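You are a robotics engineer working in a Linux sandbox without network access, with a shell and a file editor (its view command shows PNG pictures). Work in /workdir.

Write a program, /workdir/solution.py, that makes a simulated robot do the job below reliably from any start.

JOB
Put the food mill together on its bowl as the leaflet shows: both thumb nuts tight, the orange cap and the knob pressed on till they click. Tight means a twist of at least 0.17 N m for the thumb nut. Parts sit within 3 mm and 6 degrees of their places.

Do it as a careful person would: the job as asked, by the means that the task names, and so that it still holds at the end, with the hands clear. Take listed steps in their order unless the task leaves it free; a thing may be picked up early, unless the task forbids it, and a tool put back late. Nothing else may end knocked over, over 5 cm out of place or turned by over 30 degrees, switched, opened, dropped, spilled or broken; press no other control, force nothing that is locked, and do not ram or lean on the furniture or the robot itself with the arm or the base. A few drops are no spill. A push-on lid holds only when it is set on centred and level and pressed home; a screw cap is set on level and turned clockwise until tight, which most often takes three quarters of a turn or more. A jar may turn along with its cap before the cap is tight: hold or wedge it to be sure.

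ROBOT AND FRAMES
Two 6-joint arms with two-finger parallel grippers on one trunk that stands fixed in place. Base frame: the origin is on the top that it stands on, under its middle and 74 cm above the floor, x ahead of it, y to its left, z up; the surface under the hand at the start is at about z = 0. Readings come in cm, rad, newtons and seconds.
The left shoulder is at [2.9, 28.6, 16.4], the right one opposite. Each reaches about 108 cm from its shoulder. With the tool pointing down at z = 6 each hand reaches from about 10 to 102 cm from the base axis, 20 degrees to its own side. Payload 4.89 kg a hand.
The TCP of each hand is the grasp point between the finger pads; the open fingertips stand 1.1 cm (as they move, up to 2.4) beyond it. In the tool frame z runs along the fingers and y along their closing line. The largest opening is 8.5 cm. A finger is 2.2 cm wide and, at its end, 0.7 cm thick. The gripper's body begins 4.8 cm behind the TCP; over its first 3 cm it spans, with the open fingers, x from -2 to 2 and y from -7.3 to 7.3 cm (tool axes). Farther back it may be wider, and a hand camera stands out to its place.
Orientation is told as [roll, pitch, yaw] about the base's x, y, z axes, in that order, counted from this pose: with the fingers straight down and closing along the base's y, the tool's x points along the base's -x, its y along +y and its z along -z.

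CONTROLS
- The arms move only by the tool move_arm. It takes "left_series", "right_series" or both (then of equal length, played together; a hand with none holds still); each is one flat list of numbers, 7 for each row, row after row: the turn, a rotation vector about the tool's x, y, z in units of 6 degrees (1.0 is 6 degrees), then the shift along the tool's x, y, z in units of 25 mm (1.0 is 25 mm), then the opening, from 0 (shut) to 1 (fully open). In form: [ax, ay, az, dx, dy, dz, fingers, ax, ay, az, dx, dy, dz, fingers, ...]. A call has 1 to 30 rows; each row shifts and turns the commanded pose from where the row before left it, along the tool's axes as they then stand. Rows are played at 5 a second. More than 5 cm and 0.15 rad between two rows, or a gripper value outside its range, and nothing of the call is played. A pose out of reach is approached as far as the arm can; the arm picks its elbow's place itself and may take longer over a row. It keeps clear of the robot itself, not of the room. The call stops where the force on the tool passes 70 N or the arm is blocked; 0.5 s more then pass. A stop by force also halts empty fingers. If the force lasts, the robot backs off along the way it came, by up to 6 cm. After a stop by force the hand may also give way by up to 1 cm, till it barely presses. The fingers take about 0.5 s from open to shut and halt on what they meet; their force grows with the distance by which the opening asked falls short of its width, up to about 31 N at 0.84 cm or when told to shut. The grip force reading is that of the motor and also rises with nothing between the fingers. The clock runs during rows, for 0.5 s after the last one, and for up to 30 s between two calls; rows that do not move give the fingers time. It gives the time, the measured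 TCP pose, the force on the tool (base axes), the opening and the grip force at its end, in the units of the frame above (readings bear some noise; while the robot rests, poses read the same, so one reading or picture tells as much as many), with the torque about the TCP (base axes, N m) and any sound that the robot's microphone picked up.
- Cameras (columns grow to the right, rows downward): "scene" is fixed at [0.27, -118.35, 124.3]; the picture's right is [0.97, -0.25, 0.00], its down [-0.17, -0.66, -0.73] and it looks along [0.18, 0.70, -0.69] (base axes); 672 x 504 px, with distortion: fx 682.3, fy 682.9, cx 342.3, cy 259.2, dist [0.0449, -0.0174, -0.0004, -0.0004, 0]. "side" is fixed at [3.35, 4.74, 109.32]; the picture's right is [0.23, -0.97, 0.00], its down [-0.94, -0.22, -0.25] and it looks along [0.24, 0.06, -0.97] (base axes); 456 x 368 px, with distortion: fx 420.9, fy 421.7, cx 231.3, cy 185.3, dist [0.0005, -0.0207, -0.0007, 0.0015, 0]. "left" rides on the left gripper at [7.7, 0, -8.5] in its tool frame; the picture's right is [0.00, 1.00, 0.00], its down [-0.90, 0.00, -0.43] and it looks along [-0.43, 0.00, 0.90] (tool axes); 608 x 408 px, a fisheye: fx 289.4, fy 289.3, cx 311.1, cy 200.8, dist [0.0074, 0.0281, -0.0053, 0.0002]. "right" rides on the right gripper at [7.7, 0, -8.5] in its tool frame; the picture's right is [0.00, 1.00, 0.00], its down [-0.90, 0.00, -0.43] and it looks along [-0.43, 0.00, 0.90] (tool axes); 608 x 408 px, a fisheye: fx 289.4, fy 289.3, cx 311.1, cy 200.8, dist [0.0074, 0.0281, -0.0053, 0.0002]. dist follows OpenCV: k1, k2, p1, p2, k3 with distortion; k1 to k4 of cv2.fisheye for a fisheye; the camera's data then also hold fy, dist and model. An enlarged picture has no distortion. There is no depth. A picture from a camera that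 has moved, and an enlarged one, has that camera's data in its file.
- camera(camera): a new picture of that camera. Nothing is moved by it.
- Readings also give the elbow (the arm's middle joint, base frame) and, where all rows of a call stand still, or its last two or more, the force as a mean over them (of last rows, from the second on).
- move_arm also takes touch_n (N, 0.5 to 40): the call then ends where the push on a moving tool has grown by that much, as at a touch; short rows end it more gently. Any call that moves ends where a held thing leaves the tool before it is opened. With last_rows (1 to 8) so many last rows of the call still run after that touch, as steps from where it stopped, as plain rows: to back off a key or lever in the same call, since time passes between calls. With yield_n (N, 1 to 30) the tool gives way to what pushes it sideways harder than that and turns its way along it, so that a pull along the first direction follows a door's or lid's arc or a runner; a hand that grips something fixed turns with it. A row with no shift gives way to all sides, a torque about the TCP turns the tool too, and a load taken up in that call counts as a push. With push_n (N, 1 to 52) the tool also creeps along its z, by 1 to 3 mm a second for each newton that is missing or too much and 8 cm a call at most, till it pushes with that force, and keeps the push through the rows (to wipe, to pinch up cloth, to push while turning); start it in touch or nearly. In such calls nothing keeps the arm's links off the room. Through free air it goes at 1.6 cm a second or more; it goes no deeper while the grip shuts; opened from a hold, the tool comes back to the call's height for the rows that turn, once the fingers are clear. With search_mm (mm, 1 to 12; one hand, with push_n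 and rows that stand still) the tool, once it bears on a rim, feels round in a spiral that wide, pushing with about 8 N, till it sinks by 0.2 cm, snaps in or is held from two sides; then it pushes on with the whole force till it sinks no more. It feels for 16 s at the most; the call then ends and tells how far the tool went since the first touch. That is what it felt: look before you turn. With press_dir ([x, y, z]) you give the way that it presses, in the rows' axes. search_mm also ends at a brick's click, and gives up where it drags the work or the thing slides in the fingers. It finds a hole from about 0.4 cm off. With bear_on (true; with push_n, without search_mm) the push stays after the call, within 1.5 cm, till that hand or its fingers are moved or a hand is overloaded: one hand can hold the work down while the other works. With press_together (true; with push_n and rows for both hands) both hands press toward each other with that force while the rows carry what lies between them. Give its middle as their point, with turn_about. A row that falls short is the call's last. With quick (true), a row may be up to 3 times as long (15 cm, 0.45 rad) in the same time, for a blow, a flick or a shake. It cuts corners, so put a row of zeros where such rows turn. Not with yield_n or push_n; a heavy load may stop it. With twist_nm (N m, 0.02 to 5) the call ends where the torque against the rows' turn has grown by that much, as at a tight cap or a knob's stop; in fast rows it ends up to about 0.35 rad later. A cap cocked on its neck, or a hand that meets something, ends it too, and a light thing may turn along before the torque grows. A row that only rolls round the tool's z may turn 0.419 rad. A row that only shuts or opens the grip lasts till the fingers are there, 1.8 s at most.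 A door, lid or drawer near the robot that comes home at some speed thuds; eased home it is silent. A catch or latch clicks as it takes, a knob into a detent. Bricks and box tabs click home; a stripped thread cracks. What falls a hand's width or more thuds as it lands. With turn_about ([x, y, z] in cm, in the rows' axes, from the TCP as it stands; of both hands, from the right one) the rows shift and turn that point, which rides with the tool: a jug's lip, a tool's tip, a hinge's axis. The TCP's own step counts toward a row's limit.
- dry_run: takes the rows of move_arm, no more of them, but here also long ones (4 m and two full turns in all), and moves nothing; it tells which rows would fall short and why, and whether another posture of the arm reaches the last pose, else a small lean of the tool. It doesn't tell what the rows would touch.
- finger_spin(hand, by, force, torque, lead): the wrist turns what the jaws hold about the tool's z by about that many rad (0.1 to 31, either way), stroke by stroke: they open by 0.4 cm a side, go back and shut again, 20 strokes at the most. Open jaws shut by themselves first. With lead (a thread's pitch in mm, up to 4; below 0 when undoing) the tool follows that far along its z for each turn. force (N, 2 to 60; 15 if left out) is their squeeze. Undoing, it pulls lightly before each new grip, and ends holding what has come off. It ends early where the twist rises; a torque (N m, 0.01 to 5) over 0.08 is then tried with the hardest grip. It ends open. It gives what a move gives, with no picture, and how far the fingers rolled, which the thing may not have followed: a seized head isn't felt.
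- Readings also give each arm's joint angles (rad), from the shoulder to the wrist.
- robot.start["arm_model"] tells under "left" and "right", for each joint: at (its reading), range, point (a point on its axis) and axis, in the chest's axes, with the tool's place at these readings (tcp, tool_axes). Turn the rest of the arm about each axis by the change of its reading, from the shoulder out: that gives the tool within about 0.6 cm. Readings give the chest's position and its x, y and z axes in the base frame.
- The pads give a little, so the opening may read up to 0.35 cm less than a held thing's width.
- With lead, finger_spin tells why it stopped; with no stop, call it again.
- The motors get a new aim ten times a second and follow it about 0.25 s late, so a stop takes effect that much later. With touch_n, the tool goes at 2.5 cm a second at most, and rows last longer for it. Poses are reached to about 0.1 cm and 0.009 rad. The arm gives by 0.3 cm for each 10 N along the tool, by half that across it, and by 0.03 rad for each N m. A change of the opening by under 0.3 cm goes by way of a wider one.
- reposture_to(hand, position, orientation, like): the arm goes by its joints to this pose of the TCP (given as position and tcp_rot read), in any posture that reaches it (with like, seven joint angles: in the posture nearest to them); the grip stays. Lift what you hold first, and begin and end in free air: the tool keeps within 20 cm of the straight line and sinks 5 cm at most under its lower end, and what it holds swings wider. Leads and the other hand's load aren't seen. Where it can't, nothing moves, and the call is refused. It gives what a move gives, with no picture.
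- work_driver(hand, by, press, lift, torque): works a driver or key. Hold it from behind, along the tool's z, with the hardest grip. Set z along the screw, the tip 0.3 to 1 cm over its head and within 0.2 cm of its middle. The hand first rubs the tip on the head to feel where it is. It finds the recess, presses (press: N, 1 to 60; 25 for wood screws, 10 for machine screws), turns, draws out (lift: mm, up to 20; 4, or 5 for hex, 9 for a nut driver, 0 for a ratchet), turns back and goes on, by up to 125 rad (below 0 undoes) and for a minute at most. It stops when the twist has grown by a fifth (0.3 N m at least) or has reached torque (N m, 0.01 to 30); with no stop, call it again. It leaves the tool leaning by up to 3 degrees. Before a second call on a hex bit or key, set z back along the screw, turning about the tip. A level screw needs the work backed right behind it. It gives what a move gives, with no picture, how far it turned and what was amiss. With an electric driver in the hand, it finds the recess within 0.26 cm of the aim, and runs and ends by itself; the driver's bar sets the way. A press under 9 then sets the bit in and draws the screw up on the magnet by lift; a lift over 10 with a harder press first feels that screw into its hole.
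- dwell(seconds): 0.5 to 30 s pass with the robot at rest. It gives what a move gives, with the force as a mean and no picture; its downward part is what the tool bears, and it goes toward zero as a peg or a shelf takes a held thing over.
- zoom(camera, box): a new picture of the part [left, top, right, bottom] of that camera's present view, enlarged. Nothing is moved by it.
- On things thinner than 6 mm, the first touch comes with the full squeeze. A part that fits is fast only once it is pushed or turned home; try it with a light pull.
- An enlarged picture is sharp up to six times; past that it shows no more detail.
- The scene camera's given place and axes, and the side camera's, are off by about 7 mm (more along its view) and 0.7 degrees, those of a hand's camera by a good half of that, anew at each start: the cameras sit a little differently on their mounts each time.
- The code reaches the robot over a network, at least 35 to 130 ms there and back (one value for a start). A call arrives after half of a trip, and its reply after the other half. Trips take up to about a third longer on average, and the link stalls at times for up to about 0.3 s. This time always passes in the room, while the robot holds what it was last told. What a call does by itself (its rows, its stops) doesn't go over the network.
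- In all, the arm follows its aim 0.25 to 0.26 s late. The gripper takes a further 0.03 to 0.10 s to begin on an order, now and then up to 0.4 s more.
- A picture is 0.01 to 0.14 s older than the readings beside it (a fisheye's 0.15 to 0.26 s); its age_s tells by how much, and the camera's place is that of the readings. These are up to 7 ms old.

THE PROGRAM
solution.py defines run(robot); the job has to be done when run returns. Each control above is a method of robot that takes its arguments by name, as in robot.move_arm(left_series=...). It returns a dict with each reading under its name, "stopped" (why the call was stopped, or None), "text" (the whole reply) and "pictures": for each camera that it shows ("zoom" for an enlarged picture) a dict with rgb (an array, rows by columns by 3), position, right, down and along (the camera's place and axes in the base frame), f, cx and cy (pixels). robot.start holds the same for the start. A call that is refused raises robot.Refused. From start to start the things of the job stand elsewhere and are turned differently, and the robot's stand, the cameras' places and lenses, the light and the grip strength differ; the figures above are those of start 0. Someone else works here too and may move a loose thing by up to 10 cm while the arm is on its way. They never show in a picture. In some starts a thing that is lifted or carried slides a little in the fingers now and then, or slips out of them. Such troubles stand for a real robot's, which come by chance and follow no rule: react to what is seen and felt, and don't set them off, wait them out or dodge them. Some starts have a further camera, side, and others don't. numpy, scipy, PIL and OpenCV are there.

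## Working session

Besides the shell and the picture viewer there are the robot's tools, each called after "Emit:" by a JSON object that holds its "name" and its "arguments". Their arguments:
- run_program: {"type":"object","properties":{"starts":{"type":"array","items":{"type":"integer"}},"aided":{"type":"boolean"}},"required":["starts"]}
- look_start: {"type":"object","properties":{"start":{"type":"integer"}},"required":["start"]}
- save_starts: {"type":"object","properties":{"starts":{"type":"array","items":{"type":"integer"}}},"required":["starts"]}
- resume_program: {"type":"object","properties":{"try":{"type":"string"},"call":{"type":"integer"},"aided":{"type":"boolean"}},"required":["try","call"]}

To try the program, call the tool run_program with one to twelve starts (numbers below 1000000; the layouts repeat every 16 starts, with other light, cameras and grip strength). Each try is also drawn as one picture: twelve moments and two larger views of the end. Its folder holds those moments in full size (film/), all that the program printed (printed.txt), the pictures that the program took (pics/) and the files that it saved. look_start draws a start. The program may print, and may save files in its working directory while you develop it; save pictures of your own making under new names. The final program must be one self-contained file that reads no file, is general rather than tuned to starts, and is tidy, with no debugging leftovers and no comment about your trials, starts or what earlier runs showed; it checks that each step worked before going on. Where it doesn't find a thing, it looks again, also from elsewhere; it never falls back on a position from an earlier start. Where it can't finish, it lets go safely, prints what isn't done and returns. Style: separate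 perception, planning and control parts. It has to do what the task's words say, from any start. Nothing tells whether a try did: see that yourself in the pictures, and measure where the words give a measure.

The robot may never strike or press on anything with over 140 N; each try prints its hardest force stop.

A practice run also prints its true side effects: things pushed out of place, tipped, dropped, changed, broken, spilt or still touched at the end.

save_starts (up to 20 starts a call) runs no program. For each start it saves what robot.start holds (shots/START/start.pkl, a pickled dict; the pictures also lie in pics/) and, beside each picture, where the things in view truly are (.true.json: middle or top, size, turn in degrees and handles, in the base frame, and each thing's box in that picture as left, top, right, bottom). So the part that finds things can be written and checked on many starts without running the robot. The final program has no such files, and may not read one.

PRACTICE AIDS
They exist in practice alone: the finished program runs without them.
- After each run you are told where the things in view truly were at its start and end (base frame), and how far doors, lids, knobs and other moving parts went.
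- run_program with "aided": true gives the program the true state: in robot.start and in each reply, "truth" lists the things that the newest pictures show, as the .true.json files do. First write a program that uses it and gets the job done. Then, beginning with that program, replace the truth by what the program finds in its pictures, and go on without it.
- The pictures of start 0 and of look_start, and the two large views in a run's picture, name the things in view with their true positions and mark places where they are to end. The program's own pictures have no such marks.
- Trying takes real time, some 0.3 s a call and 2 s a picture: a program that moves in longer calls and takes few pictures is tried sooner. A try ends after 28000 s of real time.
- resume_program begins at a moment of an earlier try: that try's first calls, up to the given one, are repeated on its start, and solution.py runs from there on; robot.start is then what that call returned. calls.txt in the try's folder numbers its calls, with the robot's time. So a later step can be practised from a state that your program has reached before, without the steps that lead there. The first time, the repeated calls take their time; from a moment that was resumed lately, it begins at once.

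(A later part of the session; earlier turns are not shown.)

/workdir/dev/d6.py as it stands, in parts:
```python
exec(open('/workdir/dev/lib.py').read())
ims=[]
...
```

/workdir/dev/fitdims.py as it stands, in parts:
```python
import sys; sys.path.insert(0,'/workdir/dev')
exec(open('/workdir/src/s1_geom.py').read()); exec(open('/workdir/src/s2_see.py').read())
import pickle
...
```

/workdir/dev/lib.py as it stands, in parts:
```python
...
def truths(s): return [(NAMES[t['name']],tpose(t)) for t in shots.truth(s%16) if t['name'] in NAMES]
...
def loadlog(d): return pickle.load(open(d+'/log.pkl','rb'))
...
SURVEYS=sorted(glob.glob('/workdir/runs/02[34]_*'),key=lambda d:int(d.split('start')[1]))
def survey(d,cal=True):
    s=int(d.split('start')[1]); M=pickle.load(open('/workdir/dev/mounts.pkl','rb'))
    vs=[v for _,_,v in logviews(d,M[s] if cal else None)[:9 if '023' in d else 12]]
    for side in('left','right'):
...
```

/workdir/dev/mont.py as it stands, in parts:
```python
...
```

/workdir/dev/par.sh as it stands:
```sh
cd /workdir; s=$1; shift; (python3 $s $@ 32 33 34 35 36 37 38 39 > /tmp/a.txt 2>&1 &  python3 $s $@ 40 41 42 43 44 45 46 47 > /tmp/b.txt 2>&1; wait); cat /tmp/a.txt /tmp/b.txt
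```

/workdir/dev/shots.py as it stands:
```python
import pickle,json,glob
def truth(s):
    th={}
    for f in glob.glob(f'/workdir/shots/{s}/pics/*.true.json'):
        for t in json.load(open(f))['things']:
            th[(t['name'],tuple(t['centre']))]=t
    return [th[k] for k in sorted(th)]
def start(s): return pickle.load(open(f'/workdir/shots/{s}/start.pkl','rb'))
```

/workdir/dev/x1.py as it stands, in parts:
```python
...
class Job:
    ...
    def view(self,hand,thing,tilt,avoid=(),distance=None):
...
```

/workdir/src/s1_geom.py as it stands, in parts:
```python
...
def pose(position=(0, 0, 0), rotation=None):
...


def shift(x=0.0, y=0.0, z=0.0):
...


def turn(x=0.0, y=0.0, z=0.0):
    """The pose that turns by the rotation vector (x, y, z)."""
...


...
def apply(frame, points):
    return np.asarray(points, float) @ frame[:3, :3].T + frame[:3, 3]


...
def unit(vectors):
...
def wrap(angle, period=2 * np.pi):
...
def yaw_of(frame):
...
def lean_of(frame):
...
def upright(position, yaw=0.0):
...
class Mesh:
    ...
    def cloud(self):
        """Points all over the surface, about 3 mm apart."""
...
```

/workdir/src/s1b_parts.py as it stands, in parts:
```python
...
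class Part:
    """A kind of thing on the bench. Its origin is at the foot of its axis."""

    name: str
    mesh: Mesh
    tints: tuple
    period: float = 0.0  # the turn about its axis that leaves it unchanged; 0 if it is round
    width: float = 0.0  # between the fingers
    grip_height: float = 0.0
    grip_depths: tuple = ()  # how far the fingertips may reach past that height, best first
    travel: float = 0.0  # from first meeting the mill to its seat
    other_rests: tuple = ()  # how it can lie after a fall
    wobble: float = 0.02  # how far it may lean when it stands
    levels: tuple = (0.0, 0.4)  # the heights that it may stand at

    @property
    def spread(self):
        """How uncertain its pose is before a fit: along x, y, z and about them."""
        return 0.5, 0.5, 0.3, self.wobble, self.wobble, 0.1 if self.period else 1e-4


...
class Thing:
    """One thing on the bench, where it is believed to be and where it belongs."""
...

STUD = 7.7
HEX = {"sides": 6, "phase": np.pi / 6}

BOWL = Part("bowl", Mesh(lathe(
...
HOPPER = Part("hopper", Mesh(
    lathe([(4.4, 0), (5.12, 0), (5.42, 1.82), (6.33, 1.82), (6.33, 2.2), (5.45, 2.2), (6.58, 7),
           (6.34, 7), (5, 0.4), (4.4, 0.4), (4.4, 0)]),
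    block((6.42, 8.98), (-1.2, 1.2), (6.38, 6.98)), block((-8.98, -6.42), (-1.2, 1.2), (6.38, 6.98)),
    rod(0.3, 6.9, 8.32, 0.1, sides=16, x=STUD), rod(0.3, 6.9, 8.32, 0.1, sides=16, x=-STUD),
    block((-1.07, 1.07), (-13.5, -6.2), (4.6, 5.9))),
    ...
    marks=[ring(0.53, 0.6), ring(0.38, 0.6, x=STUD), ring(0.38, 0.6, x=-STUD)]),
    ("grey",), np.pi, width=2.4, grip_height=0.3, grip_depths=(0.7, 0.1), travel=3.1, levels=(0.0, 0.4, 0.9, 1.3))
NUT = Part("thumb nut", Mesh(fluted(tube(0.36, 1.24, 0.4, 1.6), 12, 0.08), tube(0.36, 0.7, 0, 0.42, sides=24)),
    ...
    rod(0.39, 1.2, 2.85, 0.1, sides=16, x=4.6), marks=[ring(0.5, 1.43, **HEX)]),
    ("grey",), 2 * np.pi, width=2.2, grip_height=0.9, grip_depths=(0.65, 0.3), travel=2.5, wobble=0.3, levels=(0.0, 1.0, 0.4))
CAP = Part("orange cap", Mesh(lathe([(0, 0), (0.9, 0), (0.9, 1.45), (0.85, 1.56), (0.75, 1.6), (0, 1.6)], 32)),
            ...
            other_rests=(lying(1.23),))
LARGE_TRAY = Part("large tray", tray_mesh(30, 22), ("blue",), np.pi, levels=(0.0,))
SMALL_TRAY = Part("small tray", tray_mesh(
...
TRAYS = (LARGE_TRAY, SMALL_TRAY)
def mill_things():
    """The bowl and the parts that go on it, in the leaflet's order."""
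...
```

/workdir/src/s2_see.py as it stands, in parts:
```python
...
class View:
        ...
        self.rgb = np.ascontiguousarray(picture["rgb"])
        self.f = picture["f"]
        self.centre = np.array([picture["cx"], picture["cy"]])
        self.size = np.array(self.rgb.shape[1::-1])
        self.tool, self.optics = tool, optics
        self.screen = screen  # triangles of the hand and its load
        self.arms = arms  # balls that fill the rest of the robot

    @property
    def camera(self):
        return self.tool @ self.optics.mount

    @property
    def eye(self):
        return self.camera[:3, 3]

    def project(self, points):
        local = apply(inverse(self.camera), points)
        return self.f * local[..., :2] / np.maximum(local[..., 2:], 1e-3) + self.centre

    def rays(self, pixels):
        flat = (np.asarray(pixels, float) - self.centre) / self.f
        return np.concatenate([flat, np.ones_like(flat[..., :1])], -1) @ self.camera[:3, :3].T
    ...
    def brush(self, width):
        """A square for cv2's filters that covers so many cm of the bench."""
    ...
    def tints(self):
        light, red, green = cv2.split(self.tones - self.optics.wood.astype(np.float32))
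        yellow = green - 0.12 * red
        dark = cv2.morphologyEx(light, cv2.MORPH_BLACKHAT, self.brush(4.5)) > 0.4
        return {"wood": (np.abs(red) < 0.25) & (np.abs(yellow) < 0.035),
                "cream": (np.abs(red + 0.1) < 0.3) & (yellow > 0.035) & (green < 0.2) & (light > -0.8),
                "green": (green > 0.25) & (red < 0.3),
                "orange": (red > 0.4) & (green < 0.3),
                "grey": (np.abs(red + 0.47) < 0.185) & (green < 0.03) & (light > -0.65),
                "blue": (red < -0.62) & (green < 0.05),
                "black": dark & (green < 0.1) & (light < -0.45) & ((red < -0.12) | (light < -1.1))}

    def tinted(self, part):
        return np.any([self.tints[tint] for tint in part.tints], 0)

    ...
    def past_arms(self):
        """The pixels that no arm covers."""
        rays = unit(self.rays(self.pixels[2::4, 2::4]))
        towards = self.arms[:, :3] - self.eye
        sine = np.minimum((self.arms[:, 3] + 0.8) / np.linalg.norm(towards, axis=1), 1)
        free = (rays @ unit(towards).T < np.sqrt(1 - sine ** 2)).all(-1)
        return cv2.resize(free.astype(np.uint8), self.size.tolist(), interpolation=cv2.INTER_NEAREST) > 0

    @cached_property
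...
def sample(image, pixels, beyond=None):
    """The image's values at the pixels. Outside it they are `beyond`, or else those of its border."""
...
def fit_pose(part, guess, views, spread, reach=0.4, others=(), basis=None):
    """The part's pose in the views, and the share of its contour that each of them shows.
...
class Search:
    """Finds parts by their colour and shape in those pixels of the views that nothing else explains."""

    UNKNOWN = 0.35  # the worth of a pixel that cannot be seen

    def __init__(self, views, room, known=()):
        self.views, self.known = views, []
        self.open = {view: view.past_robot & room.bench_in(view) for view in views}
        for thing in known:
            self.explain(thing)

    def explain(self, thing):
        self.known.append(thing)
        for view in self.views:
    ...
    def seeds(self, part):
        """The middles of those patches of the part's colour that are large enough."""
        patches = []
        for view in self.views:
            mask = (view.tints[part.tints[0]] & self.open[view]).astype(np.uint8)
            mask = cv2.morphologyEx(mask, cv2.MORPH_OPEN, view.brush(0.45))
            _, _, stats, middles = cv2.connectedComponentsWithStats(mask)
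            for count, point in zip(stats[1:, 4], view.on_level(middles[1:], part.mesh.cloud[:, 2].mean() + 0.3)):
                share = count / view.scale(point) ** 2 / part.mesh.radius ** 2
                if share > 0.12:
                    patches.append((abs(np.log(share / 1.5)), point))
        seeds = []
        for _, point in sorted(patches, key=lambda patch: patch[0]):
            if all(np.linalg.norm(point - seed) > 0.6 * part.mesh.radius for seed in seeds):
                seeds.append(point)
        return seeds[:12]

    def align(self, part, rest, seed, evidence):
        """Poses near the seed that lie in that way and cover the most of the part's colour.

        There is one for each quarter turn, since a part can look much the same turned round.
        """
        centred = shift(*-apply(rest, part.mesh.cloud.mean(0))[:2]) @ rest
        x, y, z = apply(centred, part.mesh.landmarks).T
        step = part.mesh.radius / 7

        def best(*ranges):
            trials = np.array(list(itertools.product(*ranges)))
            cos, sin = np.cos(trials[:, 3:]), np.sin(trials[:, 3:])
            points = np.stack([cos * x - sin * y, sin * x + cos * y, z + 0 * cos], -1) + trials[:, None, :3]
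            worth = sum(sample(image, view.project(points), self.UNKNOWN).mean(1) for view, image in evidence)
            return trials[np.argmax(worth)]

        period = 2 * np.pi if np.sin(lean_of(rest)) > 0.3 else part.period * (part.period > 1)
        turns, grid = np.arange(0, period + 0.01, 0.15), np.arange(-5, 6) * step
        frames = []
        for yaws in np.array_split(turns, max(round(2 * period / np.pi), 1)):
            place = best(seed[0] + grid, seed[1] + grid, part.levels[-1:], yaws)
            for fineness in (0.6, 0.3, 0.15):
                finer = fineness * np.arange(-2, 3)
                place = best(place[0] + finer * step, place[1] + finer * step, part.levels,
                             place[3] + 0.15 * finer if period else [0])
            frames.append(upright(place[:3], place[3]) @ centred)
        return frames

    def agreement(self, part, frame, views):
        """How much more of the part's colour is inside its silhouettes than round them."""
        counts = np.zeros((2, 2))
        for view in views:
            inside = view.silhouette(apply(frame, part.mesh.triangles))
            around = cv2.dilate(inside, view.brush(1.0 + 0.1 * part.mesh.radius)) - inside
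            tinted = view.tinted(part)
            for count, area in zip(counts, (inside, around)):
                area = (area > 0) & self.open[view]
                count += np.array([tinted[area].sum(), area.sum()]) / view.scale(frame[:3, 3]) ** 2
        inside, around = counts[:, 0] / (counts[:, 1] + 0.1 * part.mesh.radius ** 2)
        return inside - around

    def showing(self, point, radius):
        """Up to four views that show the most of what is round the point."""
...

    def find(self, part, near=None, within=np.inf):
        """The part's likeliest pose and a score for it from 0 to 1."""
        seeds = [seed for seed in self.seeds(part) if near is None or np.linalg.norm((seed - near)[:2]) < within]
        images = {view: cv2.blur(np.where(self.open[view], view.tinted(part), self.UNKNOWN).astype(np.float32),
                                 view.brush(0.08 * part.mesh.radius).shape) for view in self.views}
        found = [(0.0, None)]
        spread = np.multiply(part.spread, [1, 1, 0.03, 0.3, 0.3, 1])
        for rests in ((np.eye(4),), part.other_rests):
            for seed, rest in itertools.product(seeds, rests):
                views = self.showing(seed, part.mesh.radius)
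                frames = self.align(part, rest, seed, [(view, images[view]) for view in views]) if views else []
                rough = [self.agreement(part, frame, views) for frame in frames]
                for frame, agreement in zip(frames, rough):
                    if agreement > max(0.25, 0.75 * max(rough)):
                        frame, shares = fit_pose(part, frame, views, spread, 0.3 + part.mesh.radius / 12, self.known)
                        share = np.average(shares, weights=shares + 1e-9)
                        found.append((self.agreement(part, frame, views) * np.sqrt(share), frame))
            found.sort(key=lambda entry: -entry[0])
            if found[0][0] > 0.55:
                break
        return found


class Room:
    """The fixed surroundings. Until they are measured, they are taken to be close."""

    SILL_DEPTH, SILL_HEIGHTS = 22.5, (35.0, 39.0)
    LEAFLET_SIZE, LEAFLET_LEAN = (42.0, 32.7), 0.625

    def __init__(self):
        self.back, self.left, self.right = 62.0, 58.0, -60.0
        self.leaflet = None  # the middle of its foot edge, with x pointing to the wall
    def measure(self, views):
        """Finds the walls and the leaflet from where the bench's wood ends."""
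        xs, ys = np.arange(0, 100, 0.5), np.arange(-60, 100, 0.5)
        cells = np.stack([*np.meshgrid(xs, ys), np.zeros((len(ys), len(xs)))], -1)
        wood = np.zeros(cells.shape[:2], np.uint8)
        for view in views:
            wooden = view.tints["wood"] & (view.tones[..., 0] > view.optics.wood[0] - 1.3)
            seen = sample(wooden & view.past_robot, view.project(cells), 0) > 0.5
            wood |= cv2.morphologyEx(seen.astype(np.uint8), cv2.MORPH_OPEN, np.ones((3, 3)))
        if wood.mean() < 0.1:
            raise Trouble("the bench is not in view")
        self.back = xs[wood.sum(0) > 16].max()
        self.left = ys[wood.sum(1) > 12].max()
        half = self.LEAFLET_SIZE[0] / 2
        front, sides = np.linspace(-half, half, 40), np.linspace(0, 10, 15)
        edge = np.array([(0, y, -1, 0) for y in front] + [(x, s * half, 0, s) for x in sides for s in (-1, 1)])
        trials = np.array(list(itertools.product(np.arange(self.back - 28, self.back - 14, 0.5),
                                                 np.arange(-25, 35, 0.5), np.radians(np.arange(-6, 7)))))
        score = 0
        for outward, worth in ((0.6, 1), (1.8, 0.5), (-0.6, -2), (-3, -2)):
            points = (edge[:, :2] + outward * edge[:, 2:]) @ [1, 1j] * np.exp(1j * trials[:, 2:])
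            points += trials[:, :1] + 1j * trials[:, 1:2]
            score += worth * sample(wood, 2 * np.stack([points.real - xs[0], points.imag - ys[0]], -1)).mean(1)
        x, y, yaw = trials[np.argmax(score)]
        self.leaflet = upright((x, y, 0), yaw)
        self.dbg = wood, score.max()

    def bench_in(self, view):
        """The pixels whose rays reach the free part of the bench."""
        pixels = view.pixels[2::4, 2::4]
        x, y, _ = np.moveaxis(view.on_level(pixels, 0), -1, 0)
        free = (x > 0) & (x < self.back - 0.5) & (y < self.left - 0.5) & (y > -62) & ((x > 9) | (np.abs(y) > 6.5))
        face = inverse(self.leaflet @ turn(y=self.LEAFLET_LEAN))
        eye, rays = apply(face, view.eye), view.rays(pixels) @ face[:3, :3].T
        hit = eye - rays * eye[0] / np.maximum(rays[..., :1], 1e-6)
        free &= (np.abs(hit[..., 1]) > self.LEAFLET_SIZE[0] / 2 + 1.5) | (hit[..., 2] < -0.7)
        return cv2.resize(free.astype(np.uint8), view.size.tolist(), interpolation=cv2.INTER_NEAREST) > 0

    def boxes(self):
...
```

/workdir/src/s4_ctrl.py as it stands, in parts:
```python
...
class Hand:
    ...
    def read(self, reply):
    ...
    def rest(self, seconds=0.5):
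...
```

View /workdir/v/a.png

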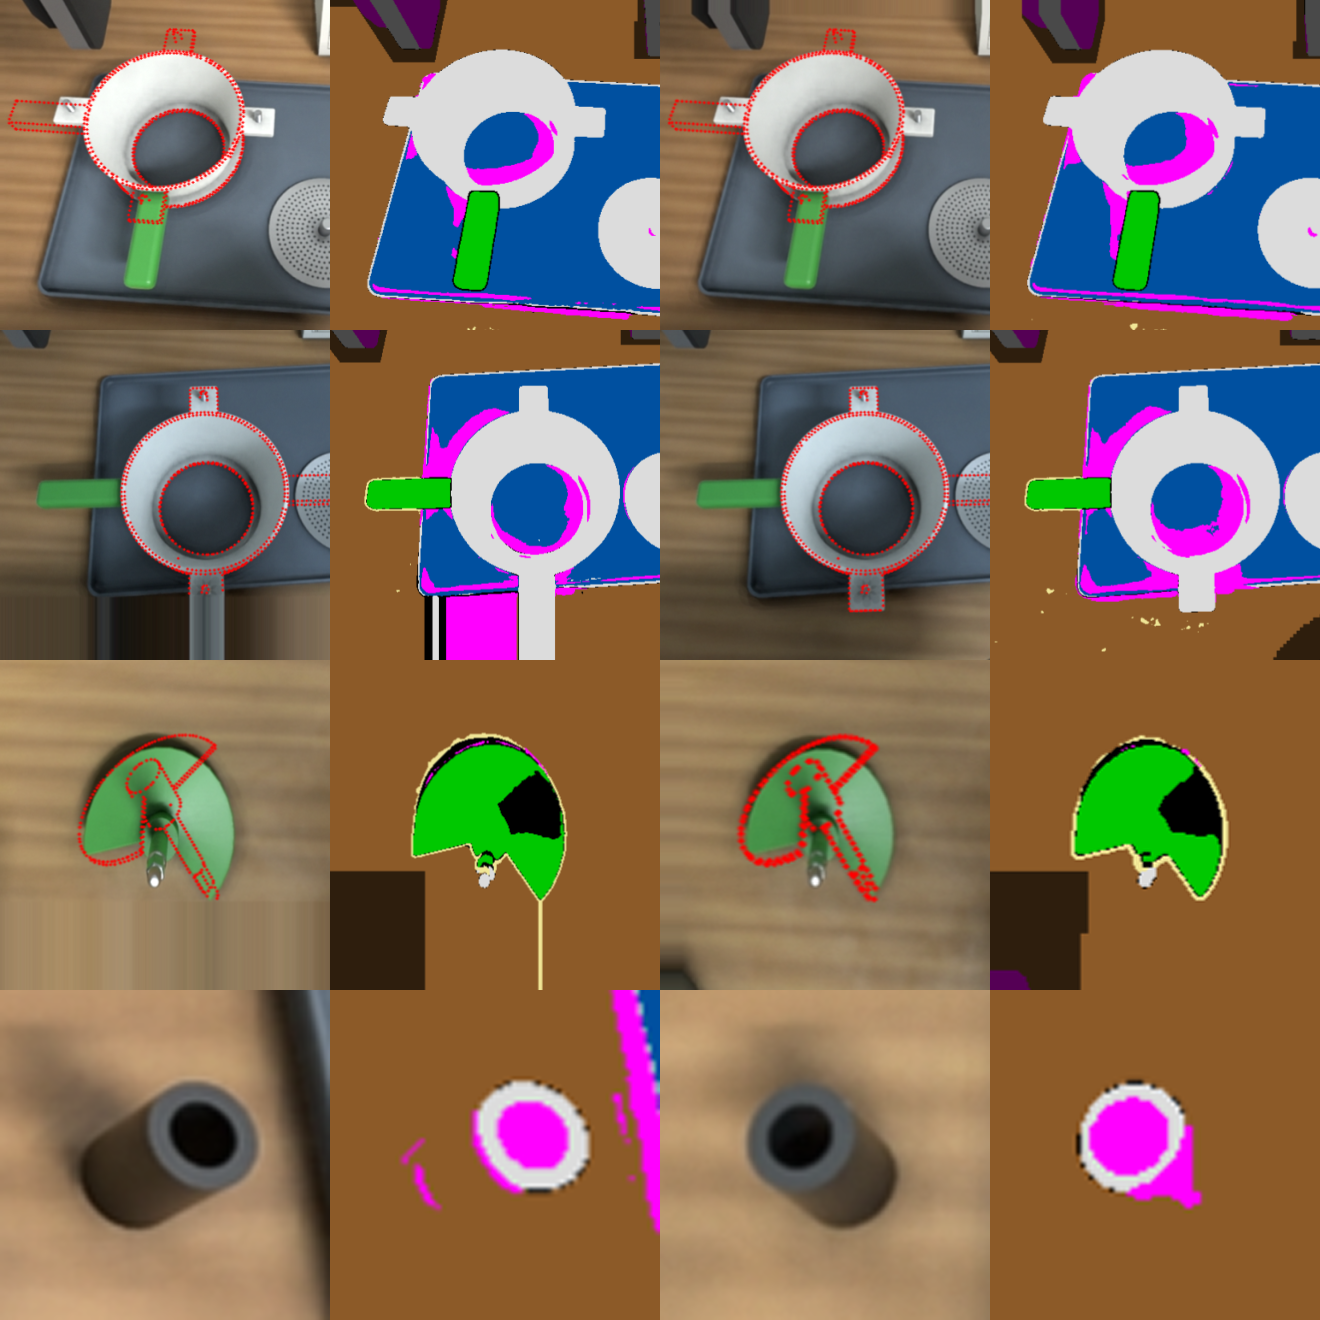

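```bash
cd /workdir && python3 - <<'E'
p='src/s2_see.py'; s=open(p).read()
old=s[s.index('        yellow = green'):s.index('    def tinted(')]
new='''        yellow = green - 0.12 * red
        dark = cv2.morphologyEx(light, cv2.MORPH_BLACKHAT, self.brush(4.5)) > 0.45
        return {"wood": (np.abs(red) < 0.25) & (np.abs(yellow) < 0.035),
                "cream": (np.abs(red + 0.1) < 0.3) & (yellow > 0.035) & (yellow < 0.18) & (light > -0.8),
                "green": (yellow > 0.18) & (red < 0.3),
                "orange": (red > 0.4) & (green < 0.3),
                "grey": (np.abs(red + 0.47) < 0.185) & (green < 0.03) & (light > -0.65),
                "blue": (red < -0.62) & (green < 0.05),
                "black": dark & (green < 0.1) & (red < 0.25)}

'''
s=s.replace(old,new)
old=s[s.index('        centred = shift('):s.index('    def agreement(')]
new='''        x, y, z = apply(rest, part.mesh.landmarks).T
        step = part.mesh.radius / 7

        def best(place, offsets, yaws):
            trials = np.array(list(itertools.product(place[0] + offsets, place[1] + offsets, [part.level], yaws)))
            cos, sin = np.cos(trials[:, 3:]), np.sin(trials[:, 3:])
            points = np.stack([cos * x - sin * y, sin * x + cos * y, z + 0 * cos], -1) + trials[:, None, :3]
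            worth = sum(sample(image, view.project(points), self.UNKNOWN).mean(1) for view, image in evidence)
            return trials[np.argmax(worth)]

        period = 2 * np.pi if np.sin(lean_of(rest)) > 0.3 else part.period * (part.period > 1)
        frames = []
        for yaws in np.array_split(np.arange(0, period + 0.01, 0.08), max(round(2 * period / np.pi), 1)):
            start = seed - apply(turn(z=yaws.mean()) @ rest, part.mesh.cloud.mean(0))
            place = best(start, np.arange(-5, 6) * step, yaws[::2])
            for fineness in (0.6, 0.3, 0.15):
                place = best(place, np.arange(-2, 3) * fineness * step, yaws)
            frames.append(upright(place[:3], place[3]) @ rest)
        return frames

    def polish(self, part, frame, rest, views):
        """The pose that fits the contours while the part stays on the bench, and its score."""
        reach = 0.3 + part.mesh.radius / 12
        frame, shares = fit_pose(part, frame, views, part.spread, reach, self.known)
        level = frame[2, 3] - rest[2, 3]
        if not -0.15 < level < 0.6 + part.level:
            frame = shift(z=np.clip(level, 0, 0.3 + part.level) - level) @ frame
            frame, shares = fit_pose(part, frame, views, part.spread * [1, 1, 0.01, 1, 1, 1], reach, self.known)
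        share = np.average(shares, weights=shares + 1e-9)
        return share * np.sqrt(max(self.agreement(part, frame, views), 0)), frame

'''
s=s.replace(old,new)
s=s.replace('''                        frame, shares = fit_pose(part, frame, views, spread, 0.3 + part.mesh.radius / 12, self.known)
                        share = np.average(shares, weights=shares + 1e-9)
                        found.append((self.agreement(part, frame, views) * np.sqrt(share), frame))
''','''                        found.append(self.polish(part, frame, rest, views))
''').replace("        spread = np.multiply(part.spread, [1, 1, 0.03, 0.3, 0.3, 1])\n","").replace('seeds[:12]','seeds[:20]').replace('view.brush(0.08 * part.mesh.radius)','view.brush(0.1 * part.mesh.radius)')
open(p,'w').write(s)
p='src/s1b_parts.py'; s=open(p).read()
s=s.replace('levels: tuple = (0.0, 0.4)  # the heights that it may stand at','level: float = 0.2  # about how high above the bench it may stand')
s=s.replace('levels=(0.0, 0.4, 0.9, 1.3)','level=1.0').replace('wobble=0.3, levels=(0.0, 1.0, 0.4)','wobble=0.12, level=0.5').replace('levels=(0.0,)','level=0.0')
s=s.replace('return 0.5, 0.5, 0.3, self.wobble, self.wobble, 0.1 if self.period else 1e-4','return np.array([0.5, 0.5, 0.3, self.wobble, self.wobble, 0.1 if self.period else 1e-4])')
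s=s.replace('wobble: float = 0.02','wobble: float = 0.01')
open(p,'w').write(s)
E
bash dev/par.sh dev/d5.py 1
```

```text
32 t26 bowl 0.71/0.00 hopp 0.75/0.60 disc 0.88/0.23 bar 0.77/0.00 padd 0.88/0.38 ![ 0.  -0.   0.5] y0 cran 0.60/0.48 knob 0.87/0.47 nut 0.79/0.51 nut 0.55/0.51 cap 0.81/0.40 slee 0.70/0.31 tray 0.65/0.55 tray 0.64/0.53
33 t30 bowl 0.76/0.00 hopp 0.74/0.67 disc 0.91/0.27 bar 0.79/0.44 padd 0.85/0.00 cran 0.70/0.53 knob 0.90/0.90 ![ 3.2 22.  -0. ] y0 nut 0.79/0.58 nut 0.58/0.58 ![-1.1 -7.8  0.1] y0 cap 0.73/0.00 slee 0.71/0.43 tray 0.66/0.36 tray 0.64/0.55
34 t33 bowl 0.73/0.23 hopp 0.71/0.58 disc 0.89/0.41 bar 0.78/0.19 padd 0.62/0.00 ![-0.4 -0.3 -0. ] y1 cran 0.67/0.49 knob 0.64/0.45 nut 0.85/0.14 nut 0.80/0.14 cap 0.89/0.39 slee 0.67/0.37 tray 0.65/0.32 tray 0.61/0.54
35 t26 bowl 0.75/0.00 hopp 0.72/0.67 disc 0.91/0.00 bar 0.78/0.00 padd 0.83/0.62 cran 0.62/0.50 knob 0.82/0.80 nut 0.85/0.26 nut 0.85/0.26 cap 0.84/0.45 slee 0.78/0.31 tray 0.65/0.42 tray 0.64/0.53
36 t27 bowl 0.76/0.00 hopp 0.70/0.66 ![-0.4 -0.1  0.2] y-1 disc 0.90/0.00 bar 0.75/0.16 padd 0.83/0.19 cran 0.77/0.55 knob 0.88/0.46 nut 0.82/0.00 nut 0.82/0.00 cap 0.89/0.52 slee 0.73/0.33 tray 0.66/0.40 tray 0.62/0.54
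37 t23 bowl 0.79/0.00 hopp 0.75/0.64 disc 0.91/0.37 bar 0.78/0.24 padd 0.75/0.00 cran 0.74/0.52 knob 0.91/0.90 nut 0.85/0.30 ![-0.  -0.1  0.5] y0 nut 0.81/0.30 cap 0.87/0.30 slee 0.71/0.30 tray 0.64/0.53 tray 0.65/0.55
38 t33 bowl 0.71/0.00 hopp 0.76/0.71 disc 0.92/0.00 bar 0.78/0.00 padd 0.89/0.68 cran 0.77/0.51 knob 0.88/0.52 nut 0.82/0.00 nut 0.80/0.00 cap 0.86/0.00 slee 0.69/0.28 tray 0.66/0.34 tray 0.65/0.56
39 t27 bowl 0.81/0.00 hopp 0.74/0.58 disc 0.90/0.30 bar 0.79/0.44 padd 0.75/0.00 cran 0.74/0.57 knob 0.91/0.91 ![-18.4  -5.2  -0. ] y0 nut 0.83/0.41 nut 0.45/0.45 ![18.4  5.2  1.5] y0 cap 0.86/0.00 slee 0.76/0.32 tray 0.65/0.38 tray 0.64/0.56
40 t28 bowl 0.69/0.00 ![-0.2 -0.4  0. ] y0 hopp 0.71/0.62 disc 0.89/0.25 bar 0.80/0.00 padd 0.75/0.24 cran 0.80/0.51 knob 0.88/0.86 nut 0.85/0.19 nut 0.73/0.19 cap 0.80/0.41 slee 0.80/0.43 tray 0.68/0.37 tray 0.67/0.56
41 t18 bowl 0.74/0.00 hopp 0.75/0.63 disc 0.92/0.26 bar 0.84/0.43 padd 0.79/0.00 ![ 0.2 -0.3  0.6] y-1 cran 0.80/0.56 knob 0.89/0.45 nut 0.80/0.00 nut 0.77/0.00 cap 0.78/0.00 slee 0.83/0.39 tray 0.66/0.00
42 t26 bowl 0.75/0.00 hopp 0.73/0.67 disc 0.89/0.00 bar 0.77/0.00 padd 0.72/0.39 cran 0.78/0.55 knob 0.89/0.78 nut 0.81/0.32 nut 0.76/0.32 cap 0.73/0.44 slee 0.69/0.27 tray 0.63/0.56 tray 0.65/0.53
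43 t27 bowl 0.79/0.00 hopp 0.70/0.59 disc 0.88/0.38 bar 0.81/0.44 padd 0.77/0.00 cran 0.65/0.58 knob 0.91/0.72 nut 0.86/0.00 nut 0.72/0.00 cap 0.82/0.00 slee 0.70/0.33 tray 0.68/0.28 tray 0.68/0.59
44 t31 bowl 0.68/0.00 ![-0.1 -0.5  0. ] y0 hopp 0.68/0.61 disc 0.89/0.20 bar 0.77/0.00 padd 0.86/0.17 ![-0.1  0.1  0.4] y1 cran 0.75/0.56 knob 0.88/0.49 nut 0.80/0.10 nut 0.77/0.10 cap 0.88/0.44 slee 0.66/0.28 tray 0.64/0.39 tray 0.62/0.54
45 t26 bowl 0.73/0.00 hopp 0.69/0.62 disc 0.91/0.19 bar 0.83/0.00 padd 0.78/0.00 cran 0.71/0.57 knob 0.80/0.53 nut 0.74/0.00 nut 0.73/0.00 cap 0.78/0.31 slee 0.70/0.22 tray 0.65/0.40 tray 0.67/0.58
46 t24 bowl 0.77/0.00 hopp 0.66/0.62 disc 0.89/0.39 bar 0.77/0.45 padd 0.74/0.00 ![-0.5  0.3  0.2] y1 cran 0.73/0.49 knob 0.88/0.82 nut 0.82/0.00 nut 0.75/0.00 cap 0.84/0.00 slee 0.72/0.26 tray 0.67/0.40 tray 0.64/0.54
47 t34 bowl 0.79/0.00 hopp 0.74/0.59 disc 0.91/0.27 bar 0.76/0.33 padd 0.73/0.39 cran 0.70/0.52 knob 0.89/0.66 nut 0.77/0.26 nut 0.77/0.26 cap 0.84/0.44 slee 0.78/0.29 tray 0.67/0.46 tray 0.64/0.53
```

```bash
cd /workdir && python3 - <<'E'
p='src/s2_see.py'; s=open(p).read()
old=s[s.index('    def find(self, part'):s.index('class Room:')]
new='''    def candidates(self, part, near):
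        """Scored poses of the part, best first. Other ways to lie are tried if it is not found standing."""
        seeds = [seed for seed in self.seeds(part) if near is None or np.linalg.norm((seed - near)[:2]) < 15]
        images = {view: cv2.blur(np.where(self.open[view], view.tinted(part), self.UNKNOWN).astype(np.float32),
                                 view.brush(0.1 * part.mesh.radius).shape) for view in self.views}
        found = []
        for seed in seeds:
            views = self.showing(seed, part.mesh.radius)
            here = [(0.0, None)]
            for rest in (np.eye(4), *part.other_rests) if views else ():
                frames = self.align(part, rest, seed, [(view, images[view]) for view in views])
                rough = [self.agreement(part, frame, views) for frame in frames]
                here += [self.polish(part, frame, rest, views) for frame, agreement in zip(frames, rough)
                         if agreement > max(0.25, 0.75 * max(rough))]
                if not 0 < max(score for score, _ in here) < 0.6:
                    break
            found.append(max(here, key=lambda entry: entry[0]))
        return sorted((entry for entry in found if entry[0] > self.LEAST_SCORE), key=lambda entry: -entry[0])

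    def find(self, things, near=None):
        """Gives each thing its likeliest pose, or None. Things that look alike share out the patches."""
        def looks(thing):
            return thing.part in TRAYS, -round(thing.part.mesh.radius / 1.3 - 0.4), thing.part.tints

        for _, alike in itertools.groupby(sorted(things, key=looks), looks):
            alike = list(alike)
            options = {part: self.candidates(part, near)[:4] + [(0.0, None)] for part in {t.part for t in alike}}

            def worth(choice):
                places = [frame[:2, 3] for _, frame in choice if frame is not None]
                apart = all(np.linalg.norm(a - b) > 1.8 for a, b in itertools.combinations(places, 2))
                return apart * sum(score for score, _ in choice)

            for thing, (score, frame) in zip(alike, max(itertools.product(*(options[t.part] for t in alike)), key=worth)):
                thing.pose, thing.score = frame, score
                if frame is not None:
                    self.explain(thing)


'''
s=s.replace(old,new)
s=s.replace('''    UNKNOWN = 0.35  # the worth of a pixel that cannot be seen
''','''    UNKNOWN = 0.35  # the worth of a pixel that cannot be seen
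    LEAST_SCORE = 0.45
''')
s=s.replace('''        share = np.average(shares, weights=shares + 1e-9)
''','''        share = np.average(shares, weights=shares + 1e-9)
        if part is HOPPER:
            handle = apply(frame, HANDLE)
            share *= 0.6 + 0.4 * max(sample(view.tints["green"], view.project(handle), 0) for view in views)
''')
s=s.replace('''    @property
    def pixels(self):
        return np.stack(np.meshgrid(*map(np.arange, self.size)), -1)
''','''    @property
    def coarse_pixels(self):
        return np.stack(np.meshgrid(*(np.arange(2, size, 4) for size in self.size)), -1)

    def enlarged(self, coarse_mask):
        return cv2.resize(coarse_mask.astype(np.uint8), self.size.tolist(), interpolation=cv2.INTER_NEAREST) > 0
''').replace('self.pixels[2::4, 2::4]','self.coarse_pixels').replace('view.pixels[2::4, 2::4]','view.coarse_pixels')
s=s.replace('''        free = (rays @ unit(towards).T < np.sqrt(1 - sine ** 2)).all(-1)
        return cv2.resize(free.astype(np.uint8), self.size.tolist(), interpolation=cv2.INTER_NEAREST) > 0
''','''        return self.enlarged((rays @ unit(towards).T < np.sqrt(1 - sine ** 2)).all(-1))
''').replace('''        return cv2.resize(free.astype(np.uint8), view.size.tolist(), interpolation=cv2.INTER_NEAREST) > 0
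''','''        return view.enlarged(free)
''').replace("        self.dbg = wood, score.max()\n","")
open(p,'w').write(s)
p='src/s1b_parts.py'; s=open(p).read()
s=s.replace('STUD = 7.7\n','STUD = 7.7\nHANDLE = np.array([0, -11.3, 5.25])\n')
open(p,'w').write(s)
E
cat > dev/d5.py <<'E'
exec(open('/workdir/dev/lib.py').read())
cal=int(sys.argv[1]); sel=[int(a) for a in sys.argv[2:]]
for d in SURVEYS:
    if sel and int(d[-2:]) not in sel: continue
    s,vs=survey(d,cal); room=Room(); t0=time.time(); room.measure(vs); tr=truths(s)
    S=Search(vs,room); out=[]; T=mill_things()+[Thing(p) for p in TRAYS]; S.find(T)
    for t in T:
        part=t.part; ps=[p for q,p in tr if q is part]
        if t.pose is None: out.append(part.name+' NONE'); continue
        if not ps: continue
        p=min(ps,key=lambda p:np.linalg.norm(p[:3,3]-t.pose[:3,3])); e=t.pose[:3,3]-p[:3,3]
        dy=np.degrees(wrap(yaw_of(t.pose)-yaw_of(p),part.period)) if part.period>1 else 0
        bad=np.linalg.norm(e[:2])>(.55 if cal else 1.3) or abs(dy)>5 or abs(e[2])>(.6 if cal else 1.5)
        out.append('%s %d'%(part.name.split()[-1][:4],t.score*100)+(' !%s y%.0f'%(e.round(1),dy) if bad else ''))
    print(s,'t%.0f'%(time.time()-t0),' '.join(out),flush=True)
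E
python3 -m cProfile -s tottime dev/d5.py 1 33 | head -22 | cut -c1-150
```

```text
33 t33 bowl 75 hopp 73 disc 91 padd 84 slee 71 bar 78 nut 86 nut 78 cran 69 cap 73 knob 89 tray 65 tray 64
         4945662 function calls (4930641 primitive calls) in 34.986 seconds

   Ordered by: internal time

   ncalls  tottime  percall  cumtime  percall filename:lineno(function)
    85804    4.600    0.000    4.644    0.000 s1_geom.py:50(apply)
    30655    3.837    0.000    7.542    0.000 s2_see.py:44(project)
    77532    2.283    0.000    2.283    0.000 {method 'reduce' of 'numpy.ufunc' objects}
     6112    1.643    0.000    1.643    0.000 {remap}
     1437    1.439    0.001    3.948    0.003 s2_see.py:126(hidden)
      301    0.887    0.003    3.576    0.012 s2_see.py:333(agreement)
      732    0.883    0.001    9.542    0.013 s2_see.py:302(best)
     2874    0.769    0.000    0.769    0.000 {method 'nonzero' of 'numpy.ndarray' objects}
   190953    0.744    0.000    0.744    0.000 {built-in method numpy.asarray}
        1    0.729    0.729    1.949    1.949 s2_see.py:402(measure)
     1431    0.688    0.000    2.348    0.002 s2_see.py:171(find_edges)
    17723    0.639    0.000    1.919    0.000 numeric.py:1556(cross)
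    22515    0.605    0.000    0.848    0.000 s1_geom.py:40(turn)
    65852    0.594    0.000    1.306    0.000 s1_geom.py:45(inverse)
     2106    0.594    0.000    0.598    0.000 shape_base.py:380(stack)
      144    0.565    0.004   16.055    0.111 s2_see.py:204(track)
```

```bash
cd /workdir && python3 - <<'E'
p='src/s1_geom.py'; s=open(p).read()
s=s.replace("    return np.asarray(points, float) @ frame[:3, :3].T + frame[:3, 3]\n","    return (frame[:3, :3] @ np.reshape(points, (-1, 3)).T + frame[:3, 3:]).T.reshape(np.shape(points))\n")
open(p,'w').write(s)
E
export OMP_NUM_THREADS=1 OPENBLAS_NUM_THREADS=1; bash dev/par.sh dev/d5.py 1; bash dev/par.sh dev/d5.py 0
```

```text
32 t35 bowl 71 hopp 74 disc 88 padd 87 slee 69 bar 76 nut 78 nut 71 ![ 0.3 -0.   1.6] y0 cran 59 cap 80 knob 87 tray 64 tray 63
33 t26 bowl 75 hopp 73 disc 91 padd 84 slee 71 bar 78 nut 86 nut 78 cran 69 cap 73 knob 89 tray 65 tray 64
34 t35 bowl 72 hopp 71 disc 88 padd 62 slee 67 bar 77 nut 85 nut 79 cran 67 cap 88 knob 63 tray 64 tray 60
35 t34 bowl 75 hopp 72 disc 91 padd 82 slee 77 bar 78 nut 85 nut 85 cran 61 cap 83 knob 82 tray 64 tray 64
36 t31 bowl 76 hopp 70 disc 90 padd 83 slee 73 bar 74 nut 82 nut 81 cran 77 cap 89 knob 87 tray 65 tray 61
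37 t25 bowl 79 hopp 74 disc 90 padd 74 slee 71 bar 78 nut 84 nut 80 cran 73 cap 86 knob 91 tray 63 tray 64
38 t26 bowl 71 hopp 76 disc 91 padd 89 slee 68 bar 78 nut 82 nut 80 cran 76 cap 86 knob 88 tray 65 tray 65
39 t23 bowl 80 hopp 74 disc 89 padd 75 slee 76 bar 78 nut 86 nut 83 cran 74 cap 86 knob 88 tray 65 tray 63
40 t35 bowl 69 hopp 70 disc 89 padd 75 slee 79 bar 80 nut 85 nut 73 cran 80 cap 80 knob 87 tray 67 tray 66
41 t20 bowl 74 hopp 74 disc 91 padd 79 slee 82 bar 84 nut 79 nut 76 cran 79 cap 78 knob 89 tray 65
42 t30 bowl 74 hopp 72 disc 88 padd 71 slee 69 bar 77 nut 80 nut 76 cran 78 cap 73 knob 88 tray 63 tray 64
43 t23 bowl 78 hopp 69 disc 88 padd 77 slee 70 bar 80 nut 86 nut 71 cran 64 cap 82 knob 90 tray 68 tray 67
44 t30 bowl 68 hopp 68 disc 89 padd 85 slee 66 bar 77 nut 79 nut 77 cran 74 cap 87 knob 88 tray 64 tray 61
45 t20 bowl 72 hopp 69 disc 90 padd 78 slee 69 bar 82 nut 74 nut 73 cran 70 cap 77 knob 79 tray 64 tray 66
46 t20 bowl 76 hopp 66 disc 89 padd 73 slee 72 bar 77 nut 82 nut 75 cran 72 cap 84 knob 88 tray 67 tray 64
47 t45 bowl 79 hopp 73 disc 90 padd 73 slee 77 bar 75 nut 77 nut 77 cran 70 cap 83 knob 88 tray 67 tray 64
Still running in the background as job /tmp/bash_jobs.1000/b1dcc7996245 (pid 4082).
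```

```bash
cd /workdir && sleep 120; cat /tmp/bash_jobs.1000/b1dcc7996245/stdout | tail -16; python3 - <<'E'
exec(open('/workdir/dev/lib.py').read())
import os
n=0
for d in sorted(glob.glob('runs/0[01]*_start0')):
    if not os.path.exists(d+'/log.pkl'): continue
    log=loadlog(d)
    for i,(nm,k,r) in enumerate(log):
        if nm=='finger_spin' and n<14:
            n+=1; p=[x for _,_,x in log[:i] if 'time' in x][-1]; h=k['hand']
            print(d[5:8],i,k['by'],k.get('torque'),r.get('fingers rolled'),r.get('strokes'),'j6 %.2f->%.2f'%(p[h+'_joint angles'][-1],r[h+'_joint angles'][-1]),'z %.2f->%.2f'%(p[h+'_position'][2],r[h+'_position'][2]),r[h+'_gripper_width'],'dt %.0f'%(r['time']-p['time']),(r['stopped'] or '')[:80])
E
```

```text
32 t48 bowl NONE hopp 74 disc 89 padd 87 slee 70 bar 72 nut 80 nut 60 crank NONE cap 83 knob 61 tray 64 tray 63
33 t41 bowl 63 hopp 73 disc 90 padd 76 slee 71 bar 78 nut 85 nut 81 cran 63 cap 72 knob 90 tray 66 tray 63
34 t56 bowl 73 hopp 65 disc 72 padd 56 slee 62 ![-3.7 64.3  0.4] y0 bar 74 nut 83 nut 50 cran 54 cap 86 knob 69 tray 67 tray 58
35 t59 bowl 56 hopp 66 disc 78 padd 64 slee 60 bar 78 nut 86 nut 54 cran 54 cap 72 knob 68 tray 56 tray 52
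36 t53 bowl 47 hopp 53 disc 60 padd 77 slee 71 bar 72 nut 83 nut 79 cran 71 cap 59 knob 63 tray 67 tray 58
37 t35 bowl 70 hopp 74 disc 89 padd 64 slee 53 bar 73 nut 87 nut 77 cran 73 cap 71 knob 80 tray 63 tray 58
38 t30 bowl 60 hopp 74 disc 88 padd 83 slee 68 bar 77 nut 72 nut 70 cran 69 cap 83 knob 86 tray 61 tray 62
39 t40 bowl 65 hopp 54 disc 59 padd 76 slee 71 bar 78 nut 80 nut 72 cran 74 cap 86 knob 65 tray 64 tray 61
40 t63 bowl 64 hopp 64 disc 78 padd 51 slee 58 bar 82 nut 85 nut 74 cran 64 cap 81 knob 79 tray 65 tray 67
41 t33 bowl 53 hopp 74 disc 82 padd 77 slee 57 bar 70 nut 72 nut 56 ![-0.6 -0.3  1.6] y0 cran 74 cap 72 knob 90 tray 65
42 t48 bowl 72 hopp 72 disc 84 padd 77 slee 63 bar 69 nut 80 nut 70 cran 72 cap 75 knob 84 tray 63 tray 63
43 t42 bowl NONE hopp 69 disc 89 padd 78 slee 52 bar 85 nut 86 nut 50 cran 65 cap 78 knob 92 tray 68 tray 58 ![-0.2 -0.5  0. ] y180
44 t48 bowl 66 hopp 67 disc 88 padd 85 slee 63 bar 72 nut 77 nut 65 cran 68 cap 75 knob 72 tray 64 tray 59
45 t34 bowl NONE hopp 64 disc 71 padd 61 sleeve NONE bar 80 nut 68 nut 50 ![1.  0.  1.6] y0 cran 66 cap 79 knob 54 tray 64 tray 65
46 t29 bowl 66 hopp 65 disc 88 padd 73 slee 67 bar 76 nut 74 nut 74 cran 61 cap 71 knob 88 tray 67 tray 62
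47 t57 bowl 67 hopp 74 disc 90 padd 60 slee 63 bar 57 nut 71 nut 65 cran 54 cap 59 ![-0.5  0.5  1.6] y0 knob 66 tray 65 tray 62
013 42 3.1 None 3.107 3 j6 0.05->1.06 z 16.04->15.94 3.56 dt 16 
013 45 6 None 6.004 4 j6 1.06->0.79 z 15.94->15.80 3.51 dt 26 
013 48 10 None 10.001 5 j6 0.79->1.36 z 15.79->15.89 3.51 dt 38 
014 2 31 0.25 17.279 7 j6 1.12->2.69 z 15.68->15.39 3.56 dt 60 
014 5 31 0.25 1.728 3 j6 2.69->1.23 z 15.39->15.36 3.63 dt 23 the twist at the wrist rose to the torque asked for
014 8 3 0.25 0.14 2 j6 1.23->1.42 z 15.36->15.35 3.5 dt 11 the twist at the wrist rose to the torque asked for
015 4 10 0.25 1.501 3 j6 2.69->0.53 z 15.38->15.25 3.6 dt 22 the twist at the wrist rose to the torque asked for
015 7 3 0.25 0.035 2 j6 0.53->0.59 z 15.25->15.24 3.52 dt 11 the twist at the wrist rose to the torque asked for
016 1 3 0.3 0.017 2 j6 0.66->0.72 z 15.23->15.21 3.52 dt 11 the twist at the wrist rose to the torque asked for
016 4 3 0.35 0.017 2 j6 0.72->0.82 z 15.21->15.22 3.52 dt 12 the twist at the wrist rose to the torque asked for
016 7 3 0.4 3.002 3 j6 0.82->1.73 z 15.22->15.21 3.55 dt 18 
016 10 3 0.5 3.002 4 j6 1.73->1.56 z 15.21->15.20 3.58 dt 35 
016 13 3 0.7 3.002 2 j6 1.56->2.46 z 15.20->15.21 3.55 dt 18 
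016 16 3 1.2 3.002 3 j6 2.46->2.32 z 15.21->15.22 3.55 dt 21 
```

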